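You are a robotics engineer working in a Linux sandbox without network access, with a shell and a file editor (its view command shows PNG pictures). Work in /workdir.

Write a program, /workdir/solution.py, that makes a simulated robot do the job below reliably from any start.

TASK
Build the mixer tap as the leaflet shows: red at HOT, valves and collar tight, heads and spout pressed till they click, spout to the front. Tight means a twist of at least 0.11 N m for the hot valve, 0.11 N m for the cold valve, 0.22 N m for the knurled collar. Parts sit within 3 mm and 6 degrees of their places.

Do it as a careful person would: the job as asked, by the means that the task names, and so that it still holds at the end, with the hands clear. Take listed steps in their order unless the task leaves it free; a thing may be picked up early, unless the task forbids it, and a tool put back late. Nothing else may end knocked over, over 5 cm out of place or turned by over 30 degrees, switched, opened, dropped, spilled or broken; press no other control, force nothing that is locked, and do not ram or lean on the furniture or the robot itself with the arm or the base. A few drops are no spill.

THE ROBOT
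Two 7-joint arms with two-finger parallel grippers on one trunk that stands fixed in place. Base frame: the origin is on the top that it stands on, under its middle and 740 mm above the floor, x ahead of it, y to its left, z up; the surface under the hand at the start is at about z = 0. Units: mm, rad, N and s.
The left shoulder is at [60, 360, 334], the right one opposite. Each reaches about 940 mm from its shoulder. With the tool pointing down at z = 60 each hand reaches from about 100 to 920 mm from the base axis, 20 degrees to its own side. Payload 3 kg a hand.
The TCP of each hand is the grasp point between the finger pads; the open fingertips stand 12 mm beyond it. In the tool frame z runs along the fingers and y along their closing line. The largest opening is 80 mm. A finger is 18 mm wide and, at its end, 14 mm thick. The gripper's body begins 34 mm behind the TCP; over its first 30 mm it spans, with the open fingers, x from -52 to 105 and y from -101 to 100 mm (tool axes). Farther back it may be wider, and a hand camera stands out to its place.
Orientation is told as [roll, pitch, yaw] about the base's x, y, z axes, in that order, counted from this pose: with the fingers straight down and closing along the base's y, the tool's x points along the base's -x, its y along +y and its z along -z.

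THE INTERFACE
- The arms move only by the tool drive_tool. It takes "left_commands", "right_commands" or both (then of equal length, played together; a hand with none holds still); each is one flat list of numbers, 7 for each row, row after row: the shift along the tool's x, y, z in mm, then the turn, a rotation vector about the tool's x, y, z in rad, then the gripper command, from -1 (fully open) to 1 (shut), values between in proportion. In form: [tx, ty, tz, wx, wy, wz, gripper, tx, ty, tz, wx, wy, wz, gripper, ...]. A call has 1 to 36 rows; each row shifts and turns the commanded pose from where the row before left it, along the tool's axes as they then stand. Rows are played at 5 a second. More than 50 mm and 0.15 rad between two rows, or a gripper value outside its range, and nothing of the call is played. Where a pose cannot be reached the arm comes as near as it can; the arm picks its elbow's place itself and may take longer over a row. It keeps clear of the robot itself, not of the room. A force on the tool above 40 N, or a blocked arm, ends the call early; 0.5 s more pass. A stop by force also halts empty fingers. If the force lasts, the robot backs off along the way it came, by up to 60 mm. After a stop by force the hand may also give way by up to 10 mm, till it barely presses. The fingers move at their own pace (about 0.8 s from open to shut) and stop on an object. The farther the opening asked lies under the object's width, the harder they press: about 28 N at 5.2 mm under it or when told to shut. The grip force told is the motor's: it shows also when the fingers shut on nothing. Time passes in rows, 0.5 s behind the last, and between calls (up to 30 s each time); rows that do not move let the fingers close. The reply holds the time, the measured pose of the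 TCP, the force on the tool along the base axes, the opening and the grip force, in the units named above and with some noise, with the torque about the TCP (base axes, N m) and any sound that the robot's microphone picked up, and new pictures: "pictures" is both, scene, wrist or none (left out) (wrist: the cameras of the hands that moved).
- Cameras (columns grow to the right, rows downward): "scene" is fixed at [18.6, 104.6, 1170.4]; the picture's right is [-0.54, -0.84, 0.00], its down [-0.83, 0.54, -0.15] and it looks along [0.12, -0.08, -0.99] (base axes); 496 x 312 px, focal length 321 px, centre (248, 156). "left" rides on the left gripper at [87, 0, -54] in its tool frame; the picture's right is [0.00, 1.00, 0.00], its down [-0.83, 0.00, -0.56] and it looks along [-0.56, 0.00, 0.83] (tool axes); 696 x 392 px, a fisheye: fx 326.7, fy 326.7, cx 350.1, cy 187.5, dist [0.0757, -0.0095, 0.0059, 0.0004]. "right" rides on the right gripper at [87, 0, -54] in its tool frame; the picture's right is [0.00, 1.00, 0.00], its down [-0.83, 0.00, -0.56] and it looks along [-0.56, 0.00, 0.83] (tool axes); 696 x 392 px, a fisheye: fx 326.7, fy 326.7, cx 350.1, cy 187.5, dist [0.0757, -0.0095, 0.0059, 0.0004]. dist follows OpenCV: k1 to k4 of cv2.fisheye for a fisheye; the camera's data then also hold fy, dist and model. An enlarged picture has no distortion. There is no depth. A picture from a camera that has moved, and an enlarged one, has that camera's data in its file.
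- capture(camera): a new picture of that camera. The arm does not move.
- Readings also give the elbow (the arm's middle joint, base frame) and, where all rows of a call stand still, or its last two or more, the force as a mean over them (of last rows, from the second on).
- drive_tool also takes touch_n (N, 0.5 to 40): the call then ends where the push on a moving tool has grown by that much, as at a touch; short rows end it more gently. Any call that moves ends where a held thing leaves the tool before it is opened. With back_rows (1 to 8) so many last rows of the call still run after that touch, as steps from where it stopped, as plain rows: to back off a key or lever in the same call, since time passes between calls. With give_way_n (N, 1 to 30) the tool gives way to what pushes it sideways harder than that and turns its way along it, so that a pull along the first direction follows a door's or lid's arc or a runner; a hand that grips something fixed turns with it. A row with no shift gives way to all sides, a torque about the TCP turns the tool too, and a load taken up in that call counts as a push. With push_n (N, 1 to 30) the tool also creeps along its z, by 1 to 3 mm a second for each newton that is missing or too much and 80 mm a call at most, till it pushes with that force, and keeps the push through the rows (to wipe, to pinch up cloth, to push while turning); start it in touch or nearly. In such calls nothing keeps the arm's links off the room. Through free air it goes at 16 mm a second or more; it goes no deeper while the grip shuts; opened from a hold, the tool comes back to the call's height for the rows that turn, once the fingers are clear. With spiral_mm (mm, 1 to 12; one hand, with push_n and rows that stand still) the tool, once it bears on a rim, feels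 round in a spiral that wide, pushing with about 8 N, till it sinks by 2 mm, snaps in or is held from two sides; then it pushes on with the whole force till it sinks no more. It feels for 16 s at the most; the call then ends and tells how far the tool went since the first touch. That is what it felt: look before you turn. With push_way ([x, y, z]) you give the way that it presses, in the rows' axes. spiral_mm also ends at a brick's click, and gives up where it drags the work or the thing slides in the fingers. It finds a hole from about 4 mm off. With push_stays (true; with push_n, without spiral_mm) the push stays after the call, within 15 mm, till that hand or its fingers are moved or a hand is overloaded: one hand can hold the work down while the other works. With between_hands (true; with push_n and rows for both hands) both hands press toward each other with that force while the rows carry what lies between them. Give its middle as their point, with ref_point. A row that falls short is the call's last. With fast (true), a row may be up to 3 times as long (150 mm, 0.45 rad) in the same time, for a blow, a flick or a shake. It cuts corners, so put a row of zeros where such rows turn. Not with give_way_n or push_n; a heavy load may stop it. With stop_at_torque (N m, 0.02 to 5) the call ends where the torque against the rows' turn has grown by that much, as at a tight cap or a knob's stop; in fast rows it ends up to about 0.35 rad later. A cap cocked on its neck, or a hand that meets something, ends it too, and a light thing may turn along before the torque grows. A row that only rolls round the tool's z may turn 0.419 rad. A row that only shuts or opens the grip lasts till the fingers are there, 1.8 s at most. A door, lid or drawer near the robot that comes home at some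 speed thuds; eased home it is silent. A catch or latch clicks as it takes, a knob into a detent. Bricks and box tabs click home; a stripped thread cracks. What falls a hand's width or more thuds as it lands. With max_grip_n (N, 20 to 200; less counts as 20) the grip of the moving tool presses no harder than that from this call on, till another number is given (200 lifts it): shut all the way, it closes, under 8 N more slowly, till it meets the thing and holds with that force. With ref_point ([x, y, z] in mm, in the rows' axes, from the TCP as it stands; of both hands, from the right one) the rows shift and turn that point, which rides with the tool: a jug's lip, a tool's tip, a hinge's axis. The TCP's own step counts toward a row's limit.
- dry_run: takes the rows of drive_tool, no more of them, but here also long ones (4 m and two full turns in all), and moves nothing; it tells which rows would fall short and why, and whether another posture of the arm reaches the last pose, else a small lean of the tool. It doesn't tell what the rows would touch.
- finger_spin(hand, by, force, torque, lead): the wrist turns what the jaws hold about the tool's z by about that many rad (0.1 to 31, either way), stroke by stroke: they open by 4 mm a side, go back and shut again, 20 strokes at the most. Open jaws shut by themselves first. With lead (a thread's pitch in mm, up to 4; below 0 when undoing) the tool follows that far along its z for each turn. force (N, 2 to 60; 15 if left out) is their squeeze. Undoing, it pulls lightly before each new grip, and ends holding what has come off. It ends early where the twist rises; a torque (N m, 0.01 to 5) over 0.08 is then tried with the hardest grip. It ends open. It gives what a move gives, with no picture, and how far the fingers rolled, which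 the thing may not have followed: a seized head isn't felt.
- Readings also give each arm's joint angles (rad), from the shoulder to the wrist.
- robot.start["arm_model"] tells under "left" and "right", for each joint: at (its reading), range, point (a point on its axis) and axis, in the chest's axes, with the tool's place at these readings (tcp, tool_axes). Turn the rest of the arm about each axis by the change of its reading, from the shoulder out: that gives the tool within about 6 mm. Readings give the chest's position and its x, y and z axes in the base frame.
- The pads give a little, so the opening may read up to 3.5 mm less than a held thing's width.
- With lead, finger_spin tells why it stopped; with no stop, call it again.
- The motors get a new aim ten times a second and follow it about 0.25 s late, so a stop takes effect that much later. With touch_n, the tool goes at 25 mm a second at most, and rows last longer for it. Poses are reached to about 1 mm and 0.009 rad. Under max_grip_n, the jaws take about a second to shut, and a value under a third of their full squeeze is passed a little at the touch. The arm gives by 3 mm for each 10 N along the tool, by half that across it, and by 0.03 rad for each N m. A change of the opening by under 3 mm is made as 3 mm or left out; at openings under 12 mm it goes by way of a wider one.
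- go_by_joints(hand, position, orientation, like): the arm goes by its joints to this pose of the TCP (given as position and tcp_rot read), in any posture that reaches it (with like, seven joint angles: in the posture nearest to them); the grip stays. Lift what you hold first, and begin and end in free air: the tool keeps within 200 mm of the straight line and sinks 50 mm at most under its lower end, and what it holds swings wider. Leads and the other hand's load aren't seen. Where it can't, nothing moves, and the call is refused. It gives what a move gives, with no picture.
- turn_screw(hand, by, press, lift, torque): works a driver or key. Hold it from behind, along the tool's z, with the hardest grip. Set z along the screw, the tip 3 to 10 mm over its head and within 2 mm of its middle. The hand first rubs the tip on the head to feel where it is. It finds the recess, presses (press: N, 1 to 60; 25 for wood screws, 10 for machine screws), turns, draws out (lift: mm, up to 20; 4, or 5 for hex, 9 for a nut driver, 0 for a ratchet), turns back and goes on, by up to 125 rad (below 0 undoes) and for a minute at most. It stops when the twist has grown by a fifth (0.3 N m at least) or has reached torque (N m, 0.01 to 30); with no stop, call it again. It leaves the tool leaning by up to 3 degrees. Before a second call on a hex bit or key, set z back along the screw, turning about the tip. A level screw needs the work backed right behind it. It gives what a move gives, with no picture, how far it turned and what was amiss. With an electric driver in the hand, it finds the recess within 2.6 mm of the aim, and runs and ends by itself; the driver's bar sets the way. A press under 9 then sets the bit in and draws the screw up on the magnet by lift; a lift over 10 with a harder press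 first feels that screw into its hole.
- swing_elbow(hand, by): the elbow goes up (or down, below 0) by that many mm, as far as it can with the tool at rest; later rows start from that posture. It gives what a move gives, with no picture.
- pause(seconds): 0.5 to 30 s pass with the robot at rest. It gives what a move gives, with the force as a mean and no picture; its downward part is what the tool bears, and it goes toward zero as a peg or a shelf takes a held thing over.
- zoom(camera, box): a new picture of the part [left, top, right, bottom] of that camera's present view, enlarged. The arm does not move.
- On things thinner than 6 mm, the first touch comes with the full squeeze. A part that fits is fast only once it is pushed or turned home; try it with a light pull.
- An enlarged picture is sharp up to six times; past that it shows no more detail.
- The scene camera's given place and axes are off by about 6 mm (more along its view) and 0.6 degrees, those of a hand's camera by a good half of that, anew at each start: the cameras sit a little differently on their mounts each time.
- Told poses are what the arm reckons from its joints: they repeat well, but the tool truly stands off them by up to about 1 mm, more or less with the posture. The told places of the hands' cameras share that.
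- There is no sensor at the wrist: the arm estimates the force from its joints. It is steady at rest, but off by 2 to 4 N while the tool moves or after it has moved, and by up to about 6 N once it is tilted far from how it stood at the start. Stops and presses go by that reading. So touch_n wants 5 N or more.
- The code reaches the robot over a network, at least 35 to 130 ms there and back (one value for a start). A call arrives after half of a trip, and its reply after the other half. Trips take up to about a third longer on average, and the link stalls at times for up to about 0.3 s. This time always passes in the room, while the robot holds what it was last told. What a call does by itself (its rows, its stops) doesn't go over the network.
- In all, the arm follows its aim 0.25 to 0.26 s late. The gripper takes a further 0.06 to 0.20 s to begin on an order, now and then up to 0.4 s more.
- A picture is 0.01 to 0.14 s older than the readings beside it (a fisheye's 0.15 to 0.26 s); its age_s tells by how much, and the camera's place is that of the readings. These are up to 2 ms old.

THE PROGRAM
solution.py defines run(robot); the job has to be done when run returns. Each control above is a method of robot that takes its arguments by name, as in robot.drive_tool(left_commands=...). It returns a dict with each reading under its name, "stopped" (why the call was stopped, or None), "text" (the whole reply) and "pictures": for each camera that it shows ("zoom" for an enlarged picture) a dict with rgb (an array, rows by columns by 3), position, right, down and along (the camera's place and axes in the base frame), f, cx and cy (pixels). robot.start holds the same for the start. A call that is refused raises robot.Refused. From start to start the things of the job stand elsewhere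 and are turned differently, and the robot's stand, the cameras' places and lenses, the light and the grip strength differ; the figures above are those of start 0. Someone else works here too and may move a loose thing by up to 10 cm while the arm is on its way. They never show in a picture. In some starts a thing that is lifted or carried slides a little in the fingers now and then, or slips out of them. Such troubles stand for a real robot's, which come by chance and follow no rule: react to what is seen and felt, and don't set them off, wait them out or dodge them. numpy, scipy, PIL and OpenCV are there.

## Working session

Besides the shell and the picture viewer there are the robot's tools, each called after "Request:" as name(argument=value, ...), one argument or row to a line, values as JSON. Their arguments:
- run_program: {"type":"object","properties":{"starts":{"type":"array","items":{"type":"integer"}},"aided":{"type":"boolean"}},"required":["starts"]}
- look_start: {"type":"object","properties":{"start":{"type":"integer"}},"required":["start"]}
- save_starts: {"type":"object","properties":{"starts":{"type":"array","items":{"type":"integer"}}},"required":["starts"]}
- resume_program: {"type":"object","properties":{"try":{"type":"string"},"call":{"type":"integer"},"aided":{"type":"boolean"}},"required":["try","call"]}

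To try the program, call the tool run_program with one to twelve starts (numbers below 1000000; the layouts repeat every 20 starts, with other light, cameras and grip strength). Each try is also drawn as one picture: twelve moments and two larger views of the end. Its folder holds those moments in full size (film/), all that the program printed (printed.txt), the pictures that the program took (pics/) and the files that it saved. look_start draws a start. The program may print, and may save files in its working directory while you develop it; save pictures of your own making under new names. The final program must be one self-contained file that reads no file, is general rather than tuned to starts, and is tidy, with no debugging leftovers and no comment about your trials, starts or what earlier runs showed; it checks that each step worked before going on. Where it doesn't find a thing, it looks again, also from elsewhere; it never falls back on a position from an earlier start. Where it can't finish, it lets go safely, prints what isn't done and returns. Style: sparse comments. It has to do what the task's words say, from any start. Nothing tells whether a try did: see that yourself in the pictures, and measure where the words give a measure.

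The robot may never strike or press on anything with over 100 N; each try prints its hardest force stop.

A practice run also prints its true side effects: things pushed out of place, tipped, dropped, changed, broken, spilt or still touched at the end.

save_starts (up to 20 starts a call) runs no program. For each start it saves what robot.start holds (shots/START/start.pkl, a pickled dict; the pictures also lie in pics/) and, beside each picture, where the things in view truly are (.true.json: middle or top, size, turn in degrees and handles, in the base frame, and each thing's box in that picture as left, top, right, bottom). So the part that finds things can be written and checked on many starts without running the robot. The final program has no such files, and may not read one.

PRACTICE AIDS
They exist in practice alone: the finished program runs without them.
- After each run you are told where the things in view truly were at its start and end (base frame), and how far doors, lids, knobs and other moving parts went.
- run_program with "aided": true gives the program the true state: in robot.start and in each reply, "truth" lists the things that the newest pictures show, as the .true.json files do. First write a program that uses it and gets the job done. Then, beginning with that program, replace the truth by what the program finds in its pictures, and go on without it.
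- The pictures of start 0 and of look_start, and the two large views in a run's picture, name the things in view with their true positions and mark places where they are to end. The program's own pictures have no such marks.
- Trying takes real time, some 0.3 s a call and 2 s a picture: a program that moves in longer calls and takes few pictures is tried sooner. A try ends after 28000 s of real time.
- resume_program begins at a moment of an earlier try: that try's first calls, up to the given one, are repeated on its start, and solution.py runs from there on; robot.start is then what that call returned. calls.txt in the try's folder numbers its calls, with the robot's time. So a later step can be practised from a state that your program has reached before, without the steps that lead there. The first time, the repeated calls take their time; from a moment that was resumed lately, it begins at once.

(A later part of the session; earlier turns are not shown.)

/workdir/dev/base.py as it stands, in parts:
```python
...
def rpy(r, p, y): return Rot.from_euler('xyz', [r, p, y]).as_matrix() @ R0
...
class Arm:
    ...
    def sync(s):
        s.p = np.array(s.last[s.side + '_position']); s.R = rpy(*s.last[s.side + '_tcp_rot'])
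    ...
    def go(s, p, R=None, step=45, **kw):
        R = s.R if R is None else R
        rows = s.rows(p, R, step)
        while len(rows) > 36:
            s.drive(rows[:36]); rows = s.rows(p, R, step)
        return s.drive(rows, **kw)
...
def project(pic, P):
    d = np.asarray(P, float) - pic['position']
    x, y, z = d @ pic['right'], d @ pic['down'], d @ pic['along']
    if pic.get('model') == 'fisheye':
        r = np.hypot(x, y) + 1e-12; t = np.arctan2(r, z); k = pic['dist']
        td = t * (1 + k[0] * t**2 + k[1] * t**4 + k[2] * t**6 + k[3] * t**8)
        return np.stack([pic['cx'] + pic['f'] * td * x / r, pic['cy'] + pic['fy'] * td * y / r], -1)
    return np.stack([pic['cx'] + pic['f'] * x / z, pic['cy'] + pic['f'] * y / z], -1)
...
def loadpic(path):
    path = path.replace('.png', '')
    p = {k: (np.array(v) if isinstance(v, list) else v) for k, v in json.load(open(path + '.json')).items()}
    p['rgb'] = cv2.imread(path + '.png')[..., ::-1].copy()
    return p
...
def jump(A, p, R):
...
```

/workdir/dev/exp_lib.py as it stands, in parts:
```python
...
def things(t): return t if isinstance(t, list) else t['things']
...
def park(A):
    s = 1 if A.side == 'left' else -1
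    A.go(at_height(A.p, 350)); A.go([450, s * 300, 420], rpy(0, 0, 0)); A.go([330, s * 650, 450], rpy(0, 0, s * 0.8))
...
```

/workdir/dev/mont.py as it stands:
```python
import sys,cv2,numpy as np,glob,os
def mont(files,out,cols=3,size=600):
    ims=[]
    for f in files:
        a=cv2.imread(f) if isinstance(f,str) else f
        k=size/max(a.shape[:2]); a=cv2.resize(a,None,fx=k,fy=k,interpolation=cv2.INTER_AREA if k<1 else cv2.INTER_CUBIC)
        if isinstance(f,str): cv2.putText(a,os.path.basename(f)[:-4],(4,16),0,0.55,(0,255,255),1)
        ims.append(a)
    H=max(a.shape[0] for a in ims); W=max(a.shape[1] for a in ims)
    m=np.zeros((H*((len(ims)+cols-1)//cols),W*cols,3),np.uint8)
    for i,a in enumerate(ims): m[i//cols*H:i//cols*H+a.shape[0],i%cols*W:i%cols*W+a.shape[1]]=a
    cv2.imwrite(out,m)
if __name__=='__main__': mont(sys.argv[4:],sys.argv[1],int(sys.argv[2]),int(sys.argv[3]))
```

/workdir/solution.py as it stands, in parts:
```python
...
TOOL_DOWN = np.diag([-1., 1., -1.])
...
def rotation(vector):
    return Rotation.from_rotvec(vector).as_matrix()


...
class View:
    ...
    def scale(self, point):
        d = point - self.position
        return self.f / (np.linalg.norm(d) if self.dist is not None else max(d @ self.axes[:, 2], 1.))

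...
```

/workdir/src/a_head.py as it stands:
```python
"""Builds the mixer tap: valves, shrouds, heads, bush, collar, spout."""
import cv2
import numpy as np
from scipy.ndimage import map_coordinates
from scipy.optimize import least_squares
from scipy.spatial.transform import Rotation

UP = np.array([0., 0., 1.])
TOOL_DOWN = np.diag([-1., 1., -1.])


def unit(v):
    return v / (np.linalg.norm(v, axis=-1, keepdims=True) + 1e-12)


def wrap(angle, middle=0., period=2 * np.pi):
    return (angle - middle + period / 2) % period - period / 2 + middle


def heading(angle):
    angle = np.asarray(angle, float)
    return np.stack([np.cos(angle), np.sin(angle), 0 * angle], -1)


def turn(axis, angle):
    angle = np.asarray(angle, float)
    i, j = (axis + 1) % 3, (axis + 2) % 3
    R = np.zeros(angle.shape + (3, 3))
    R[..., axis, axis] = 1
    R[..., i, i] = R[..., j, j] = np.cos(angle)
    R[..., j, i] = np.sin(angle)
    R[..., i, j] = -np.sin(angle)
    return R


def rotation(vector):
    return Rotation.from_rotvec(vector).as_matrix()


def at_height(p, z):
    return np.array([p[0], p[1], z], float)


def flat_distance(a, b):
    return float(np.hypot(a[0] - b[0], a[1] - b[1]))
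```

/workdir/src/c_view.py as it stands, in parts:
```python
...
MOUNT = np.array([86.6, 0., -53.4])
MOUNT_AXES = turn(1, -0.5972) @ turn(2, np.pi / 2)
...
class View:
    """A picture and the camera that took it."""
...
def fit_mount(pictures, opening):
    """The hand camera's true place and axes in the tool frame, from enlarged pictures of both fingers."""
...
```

```bash
cd /workdir; head -2 runs/008_start17/printed.txt | cut -c1-260; sed -n '122,140p' runs/007_start17/calls.txt | tr '\n' ';'; cd dev; cat > lib.py <<'EOF'
import pickle,glob,json,os,sys
from mont import mont
for f in sorted(glob.glob('/workdir/src/[a-z]_*.py')): exec(compile(open(f).read(),f,'exec'))
np.set_printoptions(precision=2,suppress=True,linewidth=170)
def asview(d):
    v=View.__new__(View); v.__dict__.update(d); v.rgb=v.rgb.astype(np.float32); return v
def ortho(v,P0,ex,ey,hx,hy,res,grid=5,gamma=1):
    xs=np.arange(-hx,hx,res); ys=np.arange(hy,-hy,-res)
    P=np.array(P0)+xs[None,:,None]*np.array(ex)+ys[:,None,None]*np.array(ey)
    uv=v.project(P).astype(np.float32)
    im=(255*(cv2.remap(v.rgb,uv[...,0],uv[...,1],cv2.INTER_LINEAR)[...,::-1]/255)**gamma).astype(np.uint8)
    if grid:
        o=im.copy()
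        for g in range(-int(hx//grid)*grid,int(hx),grid):
            u=int((g+hx)/res); cv2.line(o,(u,0),(u,im.shape[0]),(255,0,0),1); cv2.putText(im,str(g),(u+2,12),0,0.35,(0,0,255),1)
        for g in range(-int(hy//grid)*grid,int(hy),grid):
            w=int((hy-g)/res); cv2.line(o,(0,w),(im.shape[1],w),(255,0,0),1); cv2.putText(im,str(g),(2,w-2),0,0.35,(0,0,255),1)
        im=cv2.addWeighted(im,0.75,o,0.25,0)
    return im
EOF
python3 - <<'EOF'
from lib import *
D=pickle.load(open('../runs/008_start17/hand.pkl','rb'))
ims=[]
for (d,p,R),ax in zip(D[:2],(1,0)):
    ims.append(ortho(asview(d),p+[0,0,80],R[:,ax],UP,140,120,0.35,20,0.8))
mont(ims,'../tmp/a.png',2,800)
EOF
```

```text
0.8 {'stopped': None, 'text': 'right hand would fall short: row 2, 3 (row 2: the arm would meet the other arm; short by 88.0 mm and 0.0 rad; no clear posture reaches the last pose from here; it does with the tool turned by [0.175, 0.192, 0.0] rad about the bas
1.57 {'stopped': None, 'text': 'right hand would fall short: row 2, 3 (row 2: the arm would meet the other arm; short by 88.0 mm and 0.0 rad; another posture of the arm reaches the last pose)', 'right hand would fall short': 'row 2, 3 (row 2: the arm would mee
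122 236.6 s zoom;123 236.7 s capture;124 238.2 s drive_tool;125 241.3 s drive_tool;126 243.9 s drive_tool;127 247.5 s drive_tool;128 250.9 s drive_tool;129 252.6 s drive_tool;130 253.8 s drive_tool;131 254.7 s drive_tool;132 255.5 s drive_tool;133 256.9 s drive_tool;134 257.7 s drive_tool;135 258.8 s pause;136 259.0 s zoom;137 259.1 s capture;138 261.9 s drive_tool;139 263.3 s drive_tool;140 264.4 s pause;
```

View /workdir/tmp/a.png

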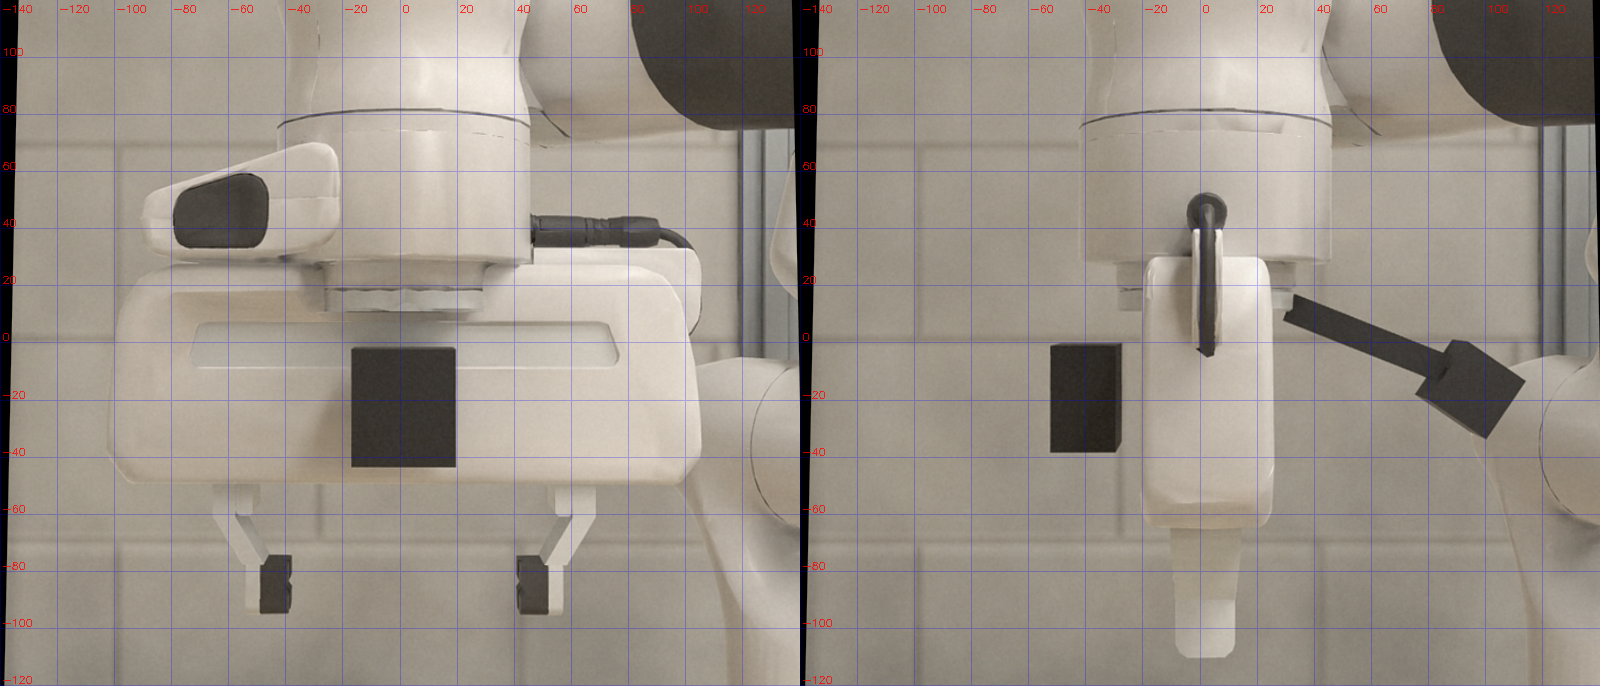

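```bash
cd /workdir; cat > src/b_kin.py <<'EOF'


# ---------------------------------------------------------------- the arms' geometry

SHOULDER = {'left': np.array([60., 360., 334.]), 'right': np.array([60., -360., 334.])}
JOINT_SIGN = {'left': np.array([-1., 1, -1, 1, -1, 1, -1]), 'right': np.ones(7)}
JOINT_RANGE = np.array([[-2.862, 2.862], [-1.728, 1.728], [-2.862, 2.862], [0.6, 3.037],
                        [-2.862, 2.862], [-0.576, 3.124], [-3.648, 2.077]])
UPPER_ARM, FOREARM, WRIST_TO_TCP = np.array([82.5, 0, 316]), np.array([-82.5, 0, 384]), np.array([-88., 0, 207])
# Balls (x, y, z, radius) that cover each link, in its own axes.
FOOT_BALLS = np.array([[0, 0, -290, 75], [-80, 0, -290, 85], [0, 0, -220, 62], [0, 0, -165, 58]], float)
LINK_BALLS = [np.array(balls, float) for balls in (
    [[0, -78, 0, 57], [0, -30, 0, 60], [0, -40, -60, 58], [0, 0, -115, 60]],
    [[0, 78, 0, 57], [0, 30, 0, 60], [0, 40, 60, 58], [0, 0, 115, 60], [0, 0, 170, 58]],
    [[0, 0, 220, 58], [35, 20, 270, 58], [82, 60, 316, 54], [82, 20, 316, 56]],
    [[0, -20, 0, 56], [0, -60, 0, 54], [-45, -20, 45, 58], [-82, 0, 95, 58]],
    [[0, 0, -225, 57], [0, 35, -175, 48], [0, 70, -125, 36], [0, 85, -70, 38], [0, 82, 0, 52], [0, 35, 0, 50]],
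    [[0, -5, 0, 52], [-88, 0, -38, 48], [-88, 0, 15, 47]])]
HAND_BALLS = np.array(
    [[0, y, -54, 21] for y in range(-82, 83, 20)] + [[0, y, -86, 26] for y in (-78, -52, 52, 78)]
    + [[0, y, -86, 33] for y in (-20, 20)] + [[x, y, -42, 9] for x in (-11, 11) for y in (-93, 93)]
    + [[0, 0, -137, 47], [0, 68, -125, 27], [0, -68, -125, 27], [0, 92, -112, 16], [0, -92, -112, 16],
       [-36, 0, -68, 22], [-43, -8, -51, 13], [-43, 8, -51, 13], [58, 0, -82, 14], [93, 0, -64, 21]], float)
FINGER_BALLS = np.array([[x, 7, z, 7] for x in (-3.5, 3.5) for z in (5.5, -2)] + [[0, 15, -13, 11], [0, 20, -27, 12]])


def forward(side, q):
    """Origins and axes of the links, the TCP and the tool's axes, for any stack of postures."""
    q = np.asarray(q, float) * JOINT_SIGN[side]
    axes = [turn(2, q[..., 0])]
    for joint in range(1, 7):
        axes.append(axes[-1] @ turn(2 - joint % 2, q[..., joint]))
    elbow = SHOULDER[side] + axes[2] @ UPPER_ARM
    wrist = elbow + axes[3] @ FOREARM
    origins = [SHOULDER[side] + 0 * elbow] * 3 + [elbow, wrist, wrist]
    return origins, axes[:6], wrist + axes[5] @ WRIST_TO_TCP, axes[6]


def postures(side, p, R, rolls=None):
    """The postures within the joints' ranges that reach a pose, one family per angle of the last joint."""
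    if rolls is None:
        rolls = np.linspace(*JOINT_RANGE[6], 58)
    q7 = rolls * JOINT_SIGN[side][6]
    R6 = R @ turn(2, -q7)
    back = SHOULDER[side] - (p - R6 @ WRIST_TO_TCP)
    a, b = np.linalg.norm(UPPER_ARM), np.linalg.norm(FOREARM)
    found = []
    with np.errstate(invalid='ignore'):
        q4 = np.arccos(UPPER_ARM @ FOREARM / (a * b)) + np.arccos(((back ** 2).sum(1) - a * a - b * b) / (2 * a * b))
        u = -(turn(1, -q4) @ UPPER_ARM + FOREARM)
        v = np.einsum('nji,nj->ni', R6, back)
        lean = np.arcsin(-v[:, 1] / u[:, 0])
        for q5 in (lean, wrap(np.pi - lean)):
            q6 = wrap(np.arctan2(u[:, 0] * np.cos(q5), u[:, 2]) - np.arctan2(v[:, 0], v[:, 2]), 1.3)
            R3 = R6 @ turn(1, -q6) @ turn(2, -q5) @ turn(1, -q4)
            for s in (1, -1):
                found.append(np.stack([np.arctan2(s * R3[:, 1, 2], s * R3[:, 0, 2]), s * np.arccos(R3[:, 2, 2]),
                                       np.arctan2(s * R3[:, 2, 1], -s * R3[:, 2, 0]), q4, q5, q6, q7], 1))
        q = np.vstack(found) * JOINT_SIGN[side]
        return q[joint_margin(q) > 0]


def joint_margin(q):
    return np.minimum(q - JOINT_RANGE[:, 0], JOINT_RANGE[:, 1] - q).min(-1)


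def placed(balls, origin, axes):
    centres = origin[..., None, :] + balls[:, :3] @ np.swapaxes(axes, -1, -2)
    return np.concatenate([centres, np.broadcast_to(balls[:, 3:], centres.shape[:-1] + (1,))], -1)


def hand_balls(opening):
    finger = FINGER_BALLS + [0, opening / 2, 0, 0]
    return np.vstack([HAND_BALLS, finger, finger * [1, -1, 1, 1]])


def arm_balls(side, q, tool):
    """Balls of the foot, of each link and of the tool."""
    origins, axes, p, R = forward(side, q)
    return ([placed(FOOT_BALLS, origins[0], np.eye(3))] + [placed(*link) for link in zip(LINK_BALLS, origins, axes)]
            + [placed(tool, p, R)])


def ball_gap(a, b):
    square = ((a[..., :3] ** 2).sum(-1)[..., :, None] + (b[..., :3] ** 2).sum(-1)[..., None, :]
              - 2 * a[..., :3] @ np.swapaxes(b[..., :3], -1, -2))
    return (np.sqrt(abs(square)) - a[..., :, None, 3] - b[..., None, :, 3]).min((-1, -2))


class Solid:
    """A box with rounded edges, or with barrel=True an upright cylinder."""

    def __init__(self, centre, half, axes=np.eye(3), radius=0., barrel=False):
        self.centre, self.half = np.asarray(centre, float), np.asarray(half, float)
        self.axes, self.radius, self.barrel = axes, radius, barrel

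    def distance(self, points):
        p = abs((points - self.centre) @ self.axes)
        if self.barrel:
            p = np.stack([np.hypot(p[..., 0], p[..., 1]), p[..., 2]], -1)
        d = p - self.half
        return np.sqrt((np.maximum(d, 0) ** 2).sum(-1)) + np.minimum(d.max(-1), 0) - self.radius


def rod(a, b, radius):
    z = unit(np.subtract(b, a))
    x = unit(np.cross(z, [0.3, 0.5, 0.1]))
    return Solid(np.add(a, b) / 2, [0, 0, np.linalg.norm(np.subtract(b, a)) / 2], np.stack([x, np.cross(z, x), z], 1), radius)


def solid_gap(balls, solids):
    gap = np.full(balls.shape[:-2], 1e3)
    for solid in solids:
        gap = np.minimum(gap, (solid.distance(balls[..., :3]) - balls[..., 3]).min(-1))
    return gap


MAST = [rod([-4, 0, 108], [-175, 0, 840], 22), Solid([-15, 0, 100], [95, 30, 14]), Solid([0, 0, 45], [50, 45], barrel=True)]
EOF
cat > dev/mk.sh <<'EOF'
cd /workdir; (cat dev/base.py; sed 's/def forward/def forward0/' dev/kin.py; cat src/a_head.py src/b_kin.py src/c_view.py dev/exp_lib.py "$1") | sed 's/f = forward(A.side, Q)/f = forward0(A.side, Q)/; s/A.sync(); print(.jump.*/A.sync()/' > solution.py
EOF
cat > dev/e5.py <<'EOF'
def run(robot):
    L = Arm(robot, 'left'); A = Arm(robot, 'right')
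    spout = [t['centre'] for t in things(robot.start['truth']) if t['name'] == 'swan neck spout'][0]
    if spout[1] > -300: L, A = A, L
    s = 1 if A.side == 'right' else -1
    park(L); rng = np.random.default_rng(int(A.p[0])); out = []
    A.go([380, -s * 50, 420], rpy(0, 0, s * 1.0))
    for k in range(36):
        yaw = s * rng.uniform(0.2, 2.9)
        if not jump(A, [190, s * 70, 330], rpy(0, 0, yaw)): continue
        p0, R0_ = A.p, A.R
        tg = [[60, s * 360, rng.uniform(120, 300)], [rng.uniform(-50, 0), s * rng.uniform(0, 60), rng.uniform(70, 300)], [rng.uniform(-100, 0), s * 170, rng.uniform(70, 200)], [60, -s * 330, rng.uniform(70, 100)], [rng.uniform(120, 200), s * 420, rng.uniform(250, 330)], [rng.uniform(40, 100), rng.uniform(-50, 50), 60]][k % 6]
        if k % 6 == 3:
            if s < 0: continue
            A.go([140, -80, 170]); A.go([120, -130, 130])
        r = A.go(tg, step=12)
        out.append((A.side, r['left_joint angles'], r['right_joint angles'], np.linalg.norm(A.p - tg), [x for x in r['text'].split('\n') if not x.startswith(('left_', 'right_', 'chest', 'time_s', 'left joints', 'right joints'))]))
        A.go(p0, R0_)
    pickle.dump(out, open('guard.pkl', 'wb'))
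EOF
sh dev/mk.sh dev/e5.py
```

```text
(no output)
```

Request:
run_program(
  starts=[18,2],
  aided=true,
)

```text
start 18: the program ran to its end; ended at 274 s after 124 calls; force stops 0; side effects: none; picture: runs/009_start18/film.png
truly, at the start (base frame, mm): valve shroud middle [200.0, -1.0, 22.0], turned -100.0 degrees; valve shroud middle [69.0, 141.0, 22.0], turned -74.0 degrees; spout bush middle [378.0, 151.0, 13.0], turned 1.0 degrees; hot valve middle [232.0, 161.0, 11.0], turned -95.0 degrees; hot tap head middle [326.0, -527.0, 16.0], turned -71.0 degrees; cold valve middle [315.0, 63.0, 33.0], turned -90.0 degrees; cold tap head middle [249.0, -539.0, 16.0], turned -105.0 degrees; knurled collar middle [200.0, -450.0, 10.0], turned -61.0 degrees; swan neck spout middle [317.0, -450.0, 115.0], turned -90.0 degrees; leaflet middle [570.0, -207.0, 133.0], turned -104.0 degrees
truly, at the end (base frame, mm): valve shroud middle [200.0, -1.0, 22.0], turned -100.0 degrees; valve shroud middle [69.0, 141.0, 22.0], turned -74.0 degrees; spout bush middle [378.0, 151.0, 13.0], turned 1.0 degrees; hot valve middle [232.0, 161.0, 11.0], turned -95.0 degrees; hot tap head middle [326.0, -527.0, 16.0], turned -71.0 degrees; cold valve middle [315.0, 63.0, 33.0], turned -90.0 degrees; cold tap head middle [249.0, -539.0, 16.0], turned -105.0 degrees; knurled collar middle [200.0, -450.0, 10.0], turned -61.0 degrees; swan neck spout middle [317.0, -450.0, 115.0], turned -90.0 degrees

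start 2: the program ran to its end; ended at 235 s after 100 calls; force stops 0; side effects: none; picture: runs/009_start2/film.png
truly, at the start (base frame, mm): valve shroud middle [112.0, 108.0, 22.0], turned 117.0 degrees; valve shroud middle [384.0, 203.0, 22.0], turned -145.0 degrees; spout bush middle [148.0, 224.0, 13.0], turned -162.0 degrees; hot valve middle [442.0, 341.0, 11.0], turned 73.0 degrees; hot tap head middle [400.0, -371.0, 16.0], turned -119.0 degrees; cold valve middle [315.0, 263.0, 33.0], turned -90.0 degrees; cold tap head middle [289.0, -351.0, 16.0], turned -76.0 degrees; knurled collar middle [131.0, -226.0, 10.0], turned -77.0 degrees; swan neck spout middle [317.0, -250.0, 115.0], turned -90.0 degrees; leaflet middle [594.0, 8.0, 133.0], turned -71.0 degrees
truly, at the end (base frame, mm): valve shroud middle [112.0, 108.0, 22.0], turned 117.0 degrees; valve shroud middle [384.0, 203.0, 22.0], turned -145.0 degrees; spout bush middle [148.0, 224.0, 13.0], turned -162.0 degrees; hot valve middle [442.0, 341.0, 11.0], turned 73.0 degrees; hot tap head middle [400.0, -371.0, 16.0], turned -119.0 degrees; cold valve middle [315.0, 263.0, 33.0], turned -90.0 degrees; cold tap head middle [289.0, -351.0, 16.0], turned -76.0 degrees; knurled collar middle [131.0, -226.0, 10.0], turned -77.0 degrees; swan neck spout middle [317.0, -250.0, 115.0], turned -90.0 degrees
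```

```bash
cd /workdir/dev; cat > guard.py <<'EOF'
from lib import *
import re
first=True
for f in sorted(glob.glob('../runs/009*/guard.pkl')):
    rows=[]
    for side,ql,qr,short,txt in pickle.load(open(f,'rb')):
        q=dict(left=ql,right=qr); other='left' if side=='right' else 'right'
        B=arm_balls(side,q[side],hand_balls(80)); O=arm_balls(other,q[other],hand_balls(80))
        G=np.array([[ball_gap(b,o) for o in O] for b in B]); M=np.array([[solid_gap(b,[m]) for m in MAST] for b in B]); S=np.array([[ball_gap(b,o) for o in B[:3]] for b in B[5:]])
        am=lambda G:(int(G.min()),*map(int,np.unravel_index(G.argmin(),G.shape)))
        t=' '.join(txt)
        if first and t: print(t); first=False
        m=re.search(r'would meet [a-z ]*|joint [0-9, ]+at|stretched|limit at \d+ N',t)
        rows.append((m.group(0) if m else t[:40],am(G),am(M),am(S),int(short),forward(side,q[side])[2].astype(int)))
    for r in sorted(rows,key=lambda r:r[0]): print(*r)
EOF
python3 guard.py
```

```text
right hand out of reach, approached as far as the arm can: row 11 (row 11: the arm would meet the other arm; short by 10.0 mm and 0.0 rad)
would meet the other arm (17, 7, 1) (88, 5, 0) (179, 0, 2) 200 [141 178 313]
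would meet the other arm (16, 7, 1) (96, 5, 0) (192, 0, 2) 212 [162 211 324]
would meet the other arm (20, 7, 1) (81, 5, 0) (173, 0, 2) 222 [143 173 281]
would meet the other arm (13, 7, 1) (17, 5, 0) (146, 0, 2) 157 [ 90 118 232]
would meet the other arm (13, 7, 1) (96, 5, 0) (203, 0, 2) 175 [181 244 316]
would meet the other arm (14, 7, 1) (80, 5, 0) (177, 0, 2) 207 [139 183 282]
would meet the other arm (18, 7, 1) (117, 5, 0) (177, 0, 2) 262 [177 160 323]
would meet the other arm (11, 7, 1) (91, 5, 0) (162, 0, 2) 291 [159 136 281]
would meet the other arm (9, 7, 1) (94, 5, 0) (189, 0, 2) 216 [169 210 298]
would meet the other arm (14, 7, 1) (79, 5, 0) (175, 0, 2) 213 [140 179 279]
would meet the other arm (16, 7, 1) (106, 5, 0) (187, 0, 2) 227 [187 197 303]
would meet the other arm (6, 7, 1) (66, 5, 0) (174, 0, 2) 229 [138 182 252]
would meet the other arm (21, 7, 1) (99, 5, 0) (194, 0, 2) 207 [169 214 323]
would meet the robot (131, 7, 1) (0, 7, 0) (123, 0, 2) 17 [  0  53 215]
would meet the robot (34, 7, 1) (-1, 5, 0) (143, 0, 2) 215 [ 69 114 219]
would meet the robot (240, 7, 1) (72, 7, 1) (4, 0, 1) 257 [134 -96 157]
would meet the robot (178, 6, 1) (-19, 7, 1) (95, 0, 2) 42 [110   2  99]
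would meet the robot (158, 7, 1) (-8, 7, 0) (107, 0, 2) 30 [ 16  27 183]
would meet the robot (280, 6, 1) (72, 7, 1) (5, 0, 1) 253 [134 -95 158]
would meet the robot (189, 6, 1) (-2, 7, 0) (91, 0, 2) 99 [ 97  -9 144]
would meet the robot (139, 7, 1) (0, 5, 0) (129, 0, 2) 18 [-14  45 284]
would meet the robot (58, 7, 1) (0, 5, 0) (146, 0, 2) 162 [ 68 120 228]
would meet the robot (227, 7, 1) (50, 7, 1) (3, 0, 1) 257 [133 -95 157]
would meet the robot (154, 6, 1) (-8, 7, 1) (104, 0, 2) 65 [ 91  26 118]
would meet the robot (116, 7, 1) (0, 7, 0) (107, 0, 2) 97 [ 45  29 180]
would meet the robot (54, 7, 1) (0, 5, 0) (148, 0, 2) 171 [ 62 117 254]
would meet the robot (227, 7, 1) (50, 7, 1) (4, 0, 1) 256 [134 -96 157]
would meet the robot (151, 6, 1) (-1, 7, 1) (104, 0, 2) 64 [ 78  26 115]
would meet the robot (117, 7, 1) (0, 7, 0) (124, 0, 2) 99 [ 66  54 245]
would meet the robot (56, 7, 1) (0, 5, 0) (145, 0, 2) 183 [ 73 118 222]
would meet the robot (251, 7, 1) (46, 7, 1) (5, 0, 1) 254 [133 -95 157]
would meet the robot (157, 6, 1) (-1, 7, 0) (104, 0, 2) 107 [ 97  22 151]
would meet the robot (112, 7, 1) (-1, 7, 0) (123, 0, 2) 141 [ 67  56 233]
would meet the robot (65, 7, 1) (0, 5, 0) (143, 0, 2) 233 [ 71 110 226]
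would meet the robot (257, 7, 1) (82, 7, 1) (5, 0, 1) 256 [133 -95 157]
would meet the robot (187, 7, 1) (-17, 7, 1) (85, 0, 2) 48 [ 63 -17 100]
head pan, tilt: [-0.066, 1.14] (225, 7, 2) (-16, 7, 1) (59, 0, 2) 0 [88 36 59]
would meet the other arm (20, 7, 2) (133, 7, 0) (171, 0, 2) 237 [ 145 -169  271]
would meet the other arm (21, 7, 2) (196, 7, 0) (189, 0, 2) 221 [ 188 -199  317]
would meet the other arm (18, 7, 2) (156, 7, 0) (171, 0, 2) 232 [ 153 -150  317]
would meet the other arm (26, 7, 2) (177, 7, 0) (176, 0, 2) 260 [ 180 -162  315]
would meet the other arm (24, 7, 2) (132, 7, 0) (171, 0, 2) 236 [ 144 -170  269]
would meet the other arm (24, 7, 2) (171, 5, 0) (190, 0, 2) 221 [ 182 -198  329]
would meet the other arm (19, 7, 2) (142, 7, 0) (167, 0, 2) 259 [ 151 -155  275]
would meet the other arm (26, 7, 2) (176, 5, 0) (186, 0, 2) 230 [ 188 -192  313]
would meet the other arm (21, 7, 2) (147, 7, 0) (174, 0, 2) 216 [ 144 -169  298]
would meet the other arm (25, 7, 2) (162, 7, 0) (174, 0, 2) 272 [ 172 -156  313]
would meet the other arm (23, 7, 2) (127, 7, 0) (164, 0, 2) 263 [ 159 -136  301]
would meet the other arm (24, 7, 2) (193, 5, 0) (182, 0, 2) 242 [ 184 -182  307]
would meet the robot (130, 7, 2) (-1, 7, 0) (107, 0, 2) 115 [ 58 -33 167]
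would meet the robot (62, 7, 2) (31, 7, 0) (151, 0, 2) 92 [  51 -138  188]
would meet the robot (197, 6, 2) (-17, 7, 2) (95, 0, 2) 12 [54  2 70]
would meet the robot (115, 7, 2) (1, 7, 0) (120, 0, 2) 61 [  6 -33 260]
would meet the robot (22, 7, 2) (34, 7, 0) (145, 0, 2) 176 [  63 -119  217]
would meet the robot (92, 7, 2) (-2, 7, 0) (127, 0, 2) 111 [ 63 -59 259]
would meet the robot (62, 7, 2) (39, 7, 0) (148, 0, 2) 174 [  60 -116  254]
would meet the robot (217, 6, 2) (-13, 7, 1) (86, 0, 2) 8 [61 22 67]
would meet the robot (112, 7, 2) (0, 7, 0) (136, 0, 2) 80 [ 51 -60 305]
would meet the robot (79, 7, 2) (60, 7, 0) (144, 0, 2) 196 [  75 -116  213]
would meet the robot (178, 6, 2) (-2, 7, 0) (100, 0, 2) 111 [ 96 -15 154]
would meet the robot (110, 7, 2) (3, 7, 0) (118, 0, 2) 90 [ 41 -41 243]
would meet the robot (47, 7, 2) (50, 7, 0) (151, 0, 2) 105 [  61 -131  234]
would meet the robot (132, 7, 2) (9, 7, 0) (114, 0, 2) 87 [ 96 -50 137]
would meet the robot (117, 7, 2) (0, 7, 0) (107, 0, 2) 51 [ 30 -31 173]
would meet the robot (60, 7, 2) (35, 7, 0) (154, 0, 2) 69 [  43 -145  187]
would meet the robot (172, 6, 2) (-5, 7, 1) (102, 0, 2) 67 [103 -21 120]
```

```bash
cd /workdir; python3 - <<'EOF'
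s=open('src/b_kin.py').read()
s=s.replace('''    return ([placed(FOOT_BALLS, origins[0], np.eye(3))] + [placed(*link) for link in zip(LINK_BALLS, origins, axes)]
            + [placed(tool, p, R)])''','''    mirror = [1, JOINT_SIGN[side][0], 1, 1]
    links = [placed(balls * mirror, *frame) for balls, *frame in zip(LINK_BALLS, origins, axes)]
    return [placed(FOOT_BALLS, origins[0], np.eye(3)), *links, placed(tool, p, R)]''')
s=s.replace("Solid([-15, 0, 100], [95, 30, 14]), Solid([0, 0, 45], [50, 45], barrel=True)","Solid([-20, 0, 101], [92, 24, 11]), Solid([0, 0, 45], [42, 45], barrel=True)")
open('src/b_kin.py','w').write(s)
EOF
cd dev; python3 guard.py | python3 -c "
import sys,re
o=[];r=[]
for l in list(sys.stdin)[1:]:
    t=[eval(x) for x in re.findall(r'\(-?\d+, \d, \d\)',l)]
    if 'other arm' in l: o.append(t[0][0])
    elif 'robot' in l: r.append(min(t[1:]))
    else: print(l)
print(o);print(r)"
python3 - <<'EOF'
from lib import *
import base
d='../runs/005_start17/pics/'
p,R,s=fit_mount([base.loadpic(d+'001_zoom'),base.loadpic(d+'002_zoom')],80.)
def corr(f):
    z=base.loadpic(f); C=np.stack([z['right'],z['down'],z['along']],1); T=C@MOUNT_AXES.T
    return View(z,z['position']+T@(p-MOUNT),T@R)
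fs=sorted(glob.glob('../runs/007_start17/pics/*_right.png')+glob.glob('../runs/005_start17/pics/06*_right.png'))
for f in fs: print(f,corr(f).position)
mont(fs,'../tmp/a.png',3,600)
EOF
```

```text
head pan, tilt: [-0.066, 1.14] (225, 7, 2) (-14, 7, 1) (84, 0, 2) 0 [88 36 59]

[17, 16, 20, 13, 13, 14, 18, 11, 9, 14, 16, 6, 21, 20, 21, 18, 26, 24, 24, 19, 26, 21, 25, 23, 24]
[(0, 7, 0), (-1, 5, 0), (4, 0, 1), (-15, 7, 1), (-8, 7, 0), (5, 0, 1), (-2, 7, 0), (0, 5, 0), (0, 5, 0), (3, 0, 1), (-6, 7, 1), (0, 7, 0), (0, 5, 0), (4, 0, 1), (-1, 5, 0), (0, 7, 0), (0, 5, 0), (5, 0, 1), (-1, 7, 0), (-1, 7, 0), (0, 5, 0), (5, 0, 1), (-11, 7, 1), (-1, 5, 0), (-3, 5, 0), (-9, 7, 2), (0, 5, 0), (-2, 5, 0), (-2, 7, 0), (-1, 5, 0), (-11, 7, 1), (0, 7, 0), (0, 5, 0), (-2, 7, 0), (0, 5, 0), (0, 5, 0), (-2, 5, 0), (0, 7, 0), (-3, 5, 0), (-3, 7, 1)]
../runs/005_start17/pics/063_right.png [265.08 284.26 273.76]
../runs/007_start17/pics/091_right.png [241.48  57.77 170.03]
../runs/007_start17/pics/093_right.png [241.48  57.77 170.03]
../runs/007_start17/pics/096_right.png [220.05  56.04 169.14]
../runs/007_start17/pics/112_right.png [318.15  41.43 270.3 ]
../runs/007_start17/pics/118_right.png [224.26  54.63 205.3 ]
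../runs/007_start17/pics/124_right.png [223.66  54.13 250.6 ]
../runs/007_start17/pics/133_right.png [ 98.65  87.15 271.08]
../runs/007_start17/pics/141_right.png [223.9  -33.84 177.84]
../runs/007_start17/pics/146_right.png [223.8  -34.04 233.64]
```

```bash
cd /workdir; cat > src/d_arm.py <<'EOF'


# ---------------------------------------------------------------- moving

class Setback(Exception):
    """A step did not work; it may be tried again."""


class Dropped(Setback):
    """The held part has left the fingers."""


class Arm:
    """One arm with its gripper and camera. Both arms share the newest readings."""

    def __init__(self, robot, side, readings):
        self.robot, self.side, self.readings = robot, side, readings
        self.lens = robot.start['pictures'][side]
        self.mount, self.mount_axes = MOUNT, MOUNT_AXES
        self.asked_opening = self.opening
        self.load = None

    def read(self, name):
        return np.array(self.readings[f'{self.side}_{name}'], float)

    p = property(lambda self: self.read('position'))
    R = property(lambda self: Rotation.from_euler('xyz', self.read('tcp_rot')).as_matrix() @ TOOL_DOWN)
    q = property(lambda self: self.read('joint angles'))
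    opening = property(lambda self: float(self.read('grip_width')))

    def tool(self):
        balls = hand_balls(max(self.opening, self.asked_opening))
        return balls if self.load is None else np.vstack([balls, self.load.balls()])

    def call(self, control, **arguments):
        reply = getattr(self.robot, control)(**arguments)
        self.readings.update(reply)
        if self.load is not None and self.opening < self.load.least_width:
            raise Dropped('the part slipped out of the fingers')
        return reply

    def drive(self, rows, **options):
        grip = float(np.clip(1 - self.asked_opening / 40, -1, 1))
        commands = [float(v) for row in rows for v in (*row, grip)]
        return self.call('drive_tool', **{self.side + '_commands': commands}, **options)

    def rows_to(self, p, R, step):
        twist = Rotation.from_matrix(self.R.T @ R).as_rotvec()
        shift = p - self.p
        n = int(np.clip(np.ceil(max(np.linalg.norm(shift) / step, np.linalg.norm(twist) / 0.12)), 1, 34))
        return [[*(shift / n @ self.R @ rotation(twist * i / n)), *(twist / n)] for i in range(n)]

    def line(self, p, R, step=20., rest=0, **options):
        return self.drive(self.rows_to(p, R, step) + [[0] * 6] * rest, **options)

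    def reach(self, p, R, step=20., **options):
        """A straight move that has to arrive."""
        reply = self.line(p, R, step, **options)
        if reply['stopped']:
            self.rest(1.)
        if reply['stopped'] or np.linalg.norm(self.p - p) > 5:
            raise Setback(f'the {self.side} hand was held up')

    def settle(self, p, R):
        for _ in range(3):
            if np.linalg.norm(self.p - p) < 0.35 and Rotation.from_matrix(self.R.T @ R).magnitude() < 0.005:
                break
            self.line(p, R)

    def in_reach(self, points, R):
        steps = np.diff([self.p, *points], axis=0) @ R
        commands = [float(v) for step in steps for v in (*step, 0, 0, 0, np.clip(1 - self.asked_opening / 40, -1, 1))]
        return 'fall short' not in self.robot.dry_run(**{self.side + '_commands': commands})['text']

    def jump(self, q):
        _, _, p, R = forward(self.side, q)
        reply = self.call('go_by_joints', hand=self.side, position=p.tolist(), like=q.tolist(),
                          orientation=Rotation.from_matrix(R @ TOOL_DOWN).as_euler('xyz').tolist())
        if reply['stopped']:
            self.rest(1.)
            raise Setback(f'the {self.side} arm was stopped on its way')

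    def rest(self, seconds=0.5):
        return self.call('pause', seconds=seconds)

    def set_opening(self, width):
        self.asked_opening = width
        return self.drive([[0] * 6] * 2)

    def camera(self, picture):
        return View(picture, self.p + self.R @ self.mount, self.R @ self.mount_axes)

    def picture(self):
        self.rest()
        return self.camera(self.robot.capture(camera=self.side)['pictures'][self.side])

    def enlarged(self, box):
        return self.robot.zoom(camera=self.side, box=[int(v) for v in box])['pictures']['zoom']

    def close_up(self, point, half):
        """An enlarged picture of at least `half` mm around a point."""
        self.rest()
        whole = self.camera(self.lens)
        px = int(np.clip(half * whole.scale(point), 58, whole.size[1] // 2))
        middle = np.clip(whole.project(point), px, whole.size - px).astype(int)
        return self.camera(self.enlarged([*(middle - px), *(middle + px)]))

    def calibrate(self):
        self.set_opening(80)
        lens = View(self.lens, MOUNT, MOUNT_AXES)
        columns = lens.project([[5, -50, -4], [5, 50, -4]])[:, 0].astype(int)
        pictures = [self.enlarged([u - 66, lens.size[1] - 132, u + 66, lens.size[1]]) for u in columns]
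        mount, axes, share = fit_mount(pictures, self.opening)
        if share > 0.7:
            self.mount, self.mount_axes = mount, axes
        return share > 0.7
EOF
cat > src/e_plan.py <<'EOF'


# ---------------------------------------------------------------- planning

OTHER = {'left': 'right', 'right': 'left'}
PARKED = [np.array([swing, -0.45, 0, 1.45, 0, 2.0, -0.8]) for swing in (0., -0.8, -1.55)]


class Room:
    """What stands on the bench, and collision-free ways around it."""

    def __init__(self, arms):
        self.arms = arms
        self.solids = {}
        self.random = np.random.default_rng(0)

    def thing_gap(self, balls, skip=()):
        flat = balls.reshape(-1, 4)
        low, high = (flat[:, :3] - flat[:, 3:]).min(0) - 45, (flat[:, :3] + flat[:, 3:]).max(0) + 45
        near = [s for name, solids in self.solids.items() if name not in skip for s in solids
                if (s.centre + s.extent > low).all() and (s.centre - s.extent < high).all()]
        return solid_gap(balls, near)

    def gaps(self, side, q, tool, skip=(), others=None):
        """Free room of postures: toward the things, and toward the robot for each posture of the other arm."""
        balls = arm_balls(side, q, tool)
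        outer, moving = np.concatenate(balls[4:7], -2), np.concatenate(balls[1:], -2)
        things = np.minimum(self.thing_gap(balls[7], skip), self.thing_gap(outer) - 15)
        things = np.minimum(things, (outer[..., 2] - outer[..., 3]).min(-1) - 15)
        own = np.minimum.reduce([solid_gap(moving, MAST),
                                 ball_gap(np.concatenate(balls[5:], -2), np.concatenate(balls[:2], -2)),
                                 ball_gap(np.concatenate(balls[6:], -2), balls[2]),
                                 ball_gap(balls[7], balls[5][..., :5, :]) + 8]) - 6
        other = self.arms[OTHER[side]]
        between = [ball_gap(moving, np.vstack(arm_balls(other.side, o, other.tool()))) - 27
                   for o in ([other.q] if others is None else others)]
        return things, np.minimum(own, between)

    def chain(self, side, points, R, tool, skip=(), roll_room=0.):
        """The best run of neighbouring postures through points: (merit, postures, parking of the other arm)."""
        sets = [postures(side, p, R) for p in points]
        if not all(len(s) for s in sets):
            return None
        run = [sets[0]]
        for s in sets[1:]:
            run.append(s[((run[-1][:, None] - s) ** 2).sum(-1).argmin(1)])
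        run = np.stack(run, 1)
        lengths = np.linalg.norm(np.diff(points, axis=0), axis=1)
        swerve = (abs(np.diff(run, axis=1)).max(-1) / (0.15 + lengths / 110)).max(-1, initial=0)
        margin = joint_margin(run).min(1)
        roll = np.minimum(run[..., 6] - JOINT_RANGE[6, 0], JOINT_RANGE[6, 1] - run[..., 6]).min(1)
        elbow = forward(side, run[:, 0])[0][3][:, 2]
        merit = (1.5 * np.sqrt(np.minimum(margin / 0.3, 1)) - 1.5 - np.maximum(swerve - 0.4, 0)
                 - np.maximum(480 - elbow, 0) / 400 - 0.12 * abs(run[:, 0, [2, 4]]).sum(1) - 0.05 * abs(run[:, 0, 6] + 0.8))
        order = [i for i in np.argsort(-merit) if swerve[i] < 1 and margin[i] > 0.03 and roll[i] > roll_room][:24]
        if not order:
            return None
        things, robot = self.gaps(side, run[order], tool, skip, PARKED)
        robot = np.minimum(robot.min(-1), 30)
        things, free = things.min(-1), robot.max(0)
        merit = np.where((things > 1) & (free > 2), merit[order] + (free - 30) / 25, -np.inf)
        i = merit.argmax()
        if merit[i] == -np.inf:
            return None
        now = self.arms[OTHER[side]].q
        parking = np.argmax(robot[:, i] - [abs(q[0] - now[0]) for q in PARKED])
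        return merit[i], run[order[i]], PARKED[parking]

    def way(self, arm, goal, margin):
        """Postures that lead to the goal by straight joint moves, keeping clear of everything."""
        tool, start = arm.tool(), arm.q

        def free(q):
            things, robot = self.gaps(arm.side, q, tool)
            hand = placed(tool, *forward(arm.side, q)[2:])
            return np.stack([np.minimum(things, (hand[..., 2] - hand[..., 3]).min(-1)), 2 * robot[0]], -1)

        ends = np.array([start, goal])
        at_ends = free(ends) - 2

        def clear(a, b):
            q = np.linspace(a, b, int(np.linalg.norm((b - a) * [1, 1, 1, 1, .5, .5, .3]) / 0.035) + 2)
            for part in (q[3::6], q):
                if len(part):
                    away = abs(part[:, None] - ends).max(-1)[..., None]
                    if (free(part) < np.minimum(margin, (at_ends + 50 * away).min(1))).any():
                        return False
            return True

        if clear(start, goal):
            return [goal]
        trees = [[[start]], [[goal]]]
        for attempt in range(500):
            tree, opposite = trees[attempt % 2], trees[1 - attempt % 2]
            aim = self.raised(arm.side, tree[-1][-1]) if attempt < 6 else self.random_posture(ends)
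            branch = min(tree, key=lambda b: np.linalg.norm(b[-1] - aim))
            aim = branch[-1] + (aim - branch[-1]) * min(1, self.random.uniform(0.4, 2.) / (np.linalg.norm(aim - branch[-1]) + 1e-9))
            if not clear(branch[-1], aim):
                continue
            tree.append(branch + [aim])
            for rest in sorted(opposite, key=lambda b: np.linalg.norm(b[-1] - aim))[:2] + opposite[-1:]:
                if clear(aim, rest[-1]):
                    path = tree[-1] + rest[::-1]
                    path, short = path[::-1] if attempt % 2 else path, []
                    while len(path) > 1:
                        path = path[next(i for i in range(len(path) - 1, 0, -1) if i == 1 or clear(path[0], path[i])):]
                        short.append(path[0])
                    return short
        return None

    @staticmethod
    def raised(side, q):
        slope = (forward(side, q + 1e-3 * np.eye(7))[2] - forward(side, q)[2]).T / 1e-3
        return np.clip(q + np.linalg.pinv(slope) @ (80 * UP), JOINT_RANGE[:, 0] + 0.06, JOINT_RANGE[:, 1] - 0.06)

    def random_posture(self, ends):
        around = self.random.dirichlet([1, 1, 0.7]) @ np.vstack([ends, PARKED[0]])
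        return np.clip(around + self.random.normal(0, 0.45, 7), JOINT_RANGE[:, 0] + 0.1, JOINT_RANGE[:, 1] - 0.1)

    def travel(self, arm, goal):
        for margin, hop in ((35, 1.1), (25, 0.7), (45, 0.5), (12, 0.5)):
            try:
                for q in self.way(arm, goal, margin) or []:
                    for step in np.linspace(arm.q, q, int(np.ceil((abs(q - arm.q) * [1, 1, 1, 1, 1, 1, .5]).max() / hop)) + 1)[1:]:
                        arm.jump(step)
            except arm.robot.Refused:
                continue
            _, _, p, R = forward(arm.side, goal)
            if np.linalg.norm(arm.p - p) < 8 and np.linalg.norm(arm.R - R) < 0.1:
                return
        raise Setback(f'no free way for the {arm.side} arm')

    def park(self, arm, q=PARKED[0]):
        if abs(arm.q - q).max() > 0.25:
            self.travel(arm, q)
EOF
python3 - <<'EOF'
s=open('src/b_kin.py').read()
s=s.replace("        self.axes, self.radius, self.barrel = axes, radius, barrel\n","        self.axes, self.radius, self.barrel = axes, radius, barrel\n        self.extent = abs(axes) @ (self.half[[0, 0, 1]] if barrel else self.half) + radius\n")
s=s.replace('''def postures(side, p, R, rolls=None):
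    """The postures within the joints' ranges that reach a pose, one family per angle of the last joint."""
    if rolls is None:
        rolls = np.linspace(*JOINT_RANGE[6], 58)
    q7 = rolls * JOINT_SIGN[side][6]''','''def postures(side, p, R):
    """The postures within the joints' ranges that reach a pose, up to four for each angle of the last joint."""
    q7 = np.linspace(*JOINT_RANGE[6], 80) * JOINT_SIGN[side][6]''')
open('src/b_kin.py','w').write(s)
EOF
cat > dev/s1.py <<'EOF'
import pickle, time
def pack(v): return dict(v.__dict__, rgb=v.rgb.astype(np.uint8))
def run(robot):
    readings = dict(robot.start)
    arms = {s: Arm(robot, s, readings) for s in OTHER}
    room = Room(arms); room.solids['unseen'] = [Solid([600, 0, 0], [450, 1000, 280])]
    out = []; T = {}
    first = 'left' if arms['left'].p[1] + arms['right'].p[1] > 0 else 'right'
    room.park(arms[OTHER[first]])
    for side in (first, OTHER[first]):
        arm = arms[side]; s = 1 if side == 'left' else -1
        ok = arm.calibrate()
        if not ok: print('CALIB FAILED')
        R = np.array([[0, 1, 0], [1, 0, 0], [0, 0, -1.]]) @ MOUNT_AXES.T
        for y in (110, 340, 570):
            p = np.array([290, s * y, 520]) - R @ MOUNT
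            c = room.chain(side, [p], R, arm.tool())
            room.travel(arm, c[1][0])
            v = arm.picture(); out.append(pack(v))
        room.park(arm)
    pickle.dump(out, open('survey.pkl', 'wb'))
EOF
cat src/[a-e]_*.py dev/s1.py > solution.py
```

```text
(no output)
```

Request:
run_program(
  starts=[0],
  aided=true,
)

```text
start 0: the program crashed; ended at 3 s after 2 calls; force stops 0; side effects: none; picture: runs/010_start0/film.png
truly, at the start (base frame, mm): valve shroud middle [186.0, 77.0, 22.0], turned -69.0 degrees; spout bush middle [124.0, 192.0, 13.0], turned 69.0 degrees; hot valve middle [384.0, 489.0, 11.0], turned -19.0 degrees; hot tap head middle [366.0, -278.0, 16.0], turned 123.0 degrees; cold valve middle [315.0, 363.0, 33.0], turned -90.0 degrees; cold tap head middle [250.0, -230.0, 16.0], turned 176.0 degrees; knurled collar middle [193.0, 6.0, 10.0], turned -77.0 degrees; swan neck spout middle [317.0, -150.0, 115.0], turned -90.0 degrees; leaflet middle [578.0, 74.0, 133.0], turned -93.0 degrees; thread tape reel middle [740.0, -410.0, 8.0], turned -90.0 degrees
truly, at the end (base frame, mm): valve shroud middle [186.0, 77.0, 22.0], turned -69.0 degrees; spout bush middle [124.0, 192.0, 13.0], turned 69.0 degrees; hot valve middle [384.0, 489.0, 11.0], turned -19.0 degrees; hot tap head middle [366.0, -278.0, 16.0], turned 123.0 degrees; cold valve middle [315.0, 363.0, 33.0], turned -90.0 degrees; cold tap head middle [250.0, -230.0, 16.0], turned 176.0 degrees; knurled collar middle [193.0, 6.0, 10.0], turned -77.0 degrees; swan neck spout middle [317.0, -150.0, 115.0], turned -90.0 degrees; leaflet middle [578.0, 74.0, 133.0], turned -93.0 degrees; thread tape reel middle [740.0, -410.0, 8.0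], turned -90.0 degrees
Traceback (most recent call last):
  File "solution.py", line 572, in run
    room.park(arms[OTHER[first]])
    ~~~~~~~~~^^^^^^^^^^^^^^^^^^^^
  File "solution.py", line 563, in park
    self.travel(arm, q)
    ~~~~~~~~~~~^^^^^^^^
  File "solution.py", line 553, in travel
    arm.jump(step)
    ~~~~~~~~^^^^^^
  File "solution.py", line 393, in jump
    raise Setback(f'the {self.side} arm was stopped on its way')
<run_path>.Setback: the left arm was stopped on its way
```

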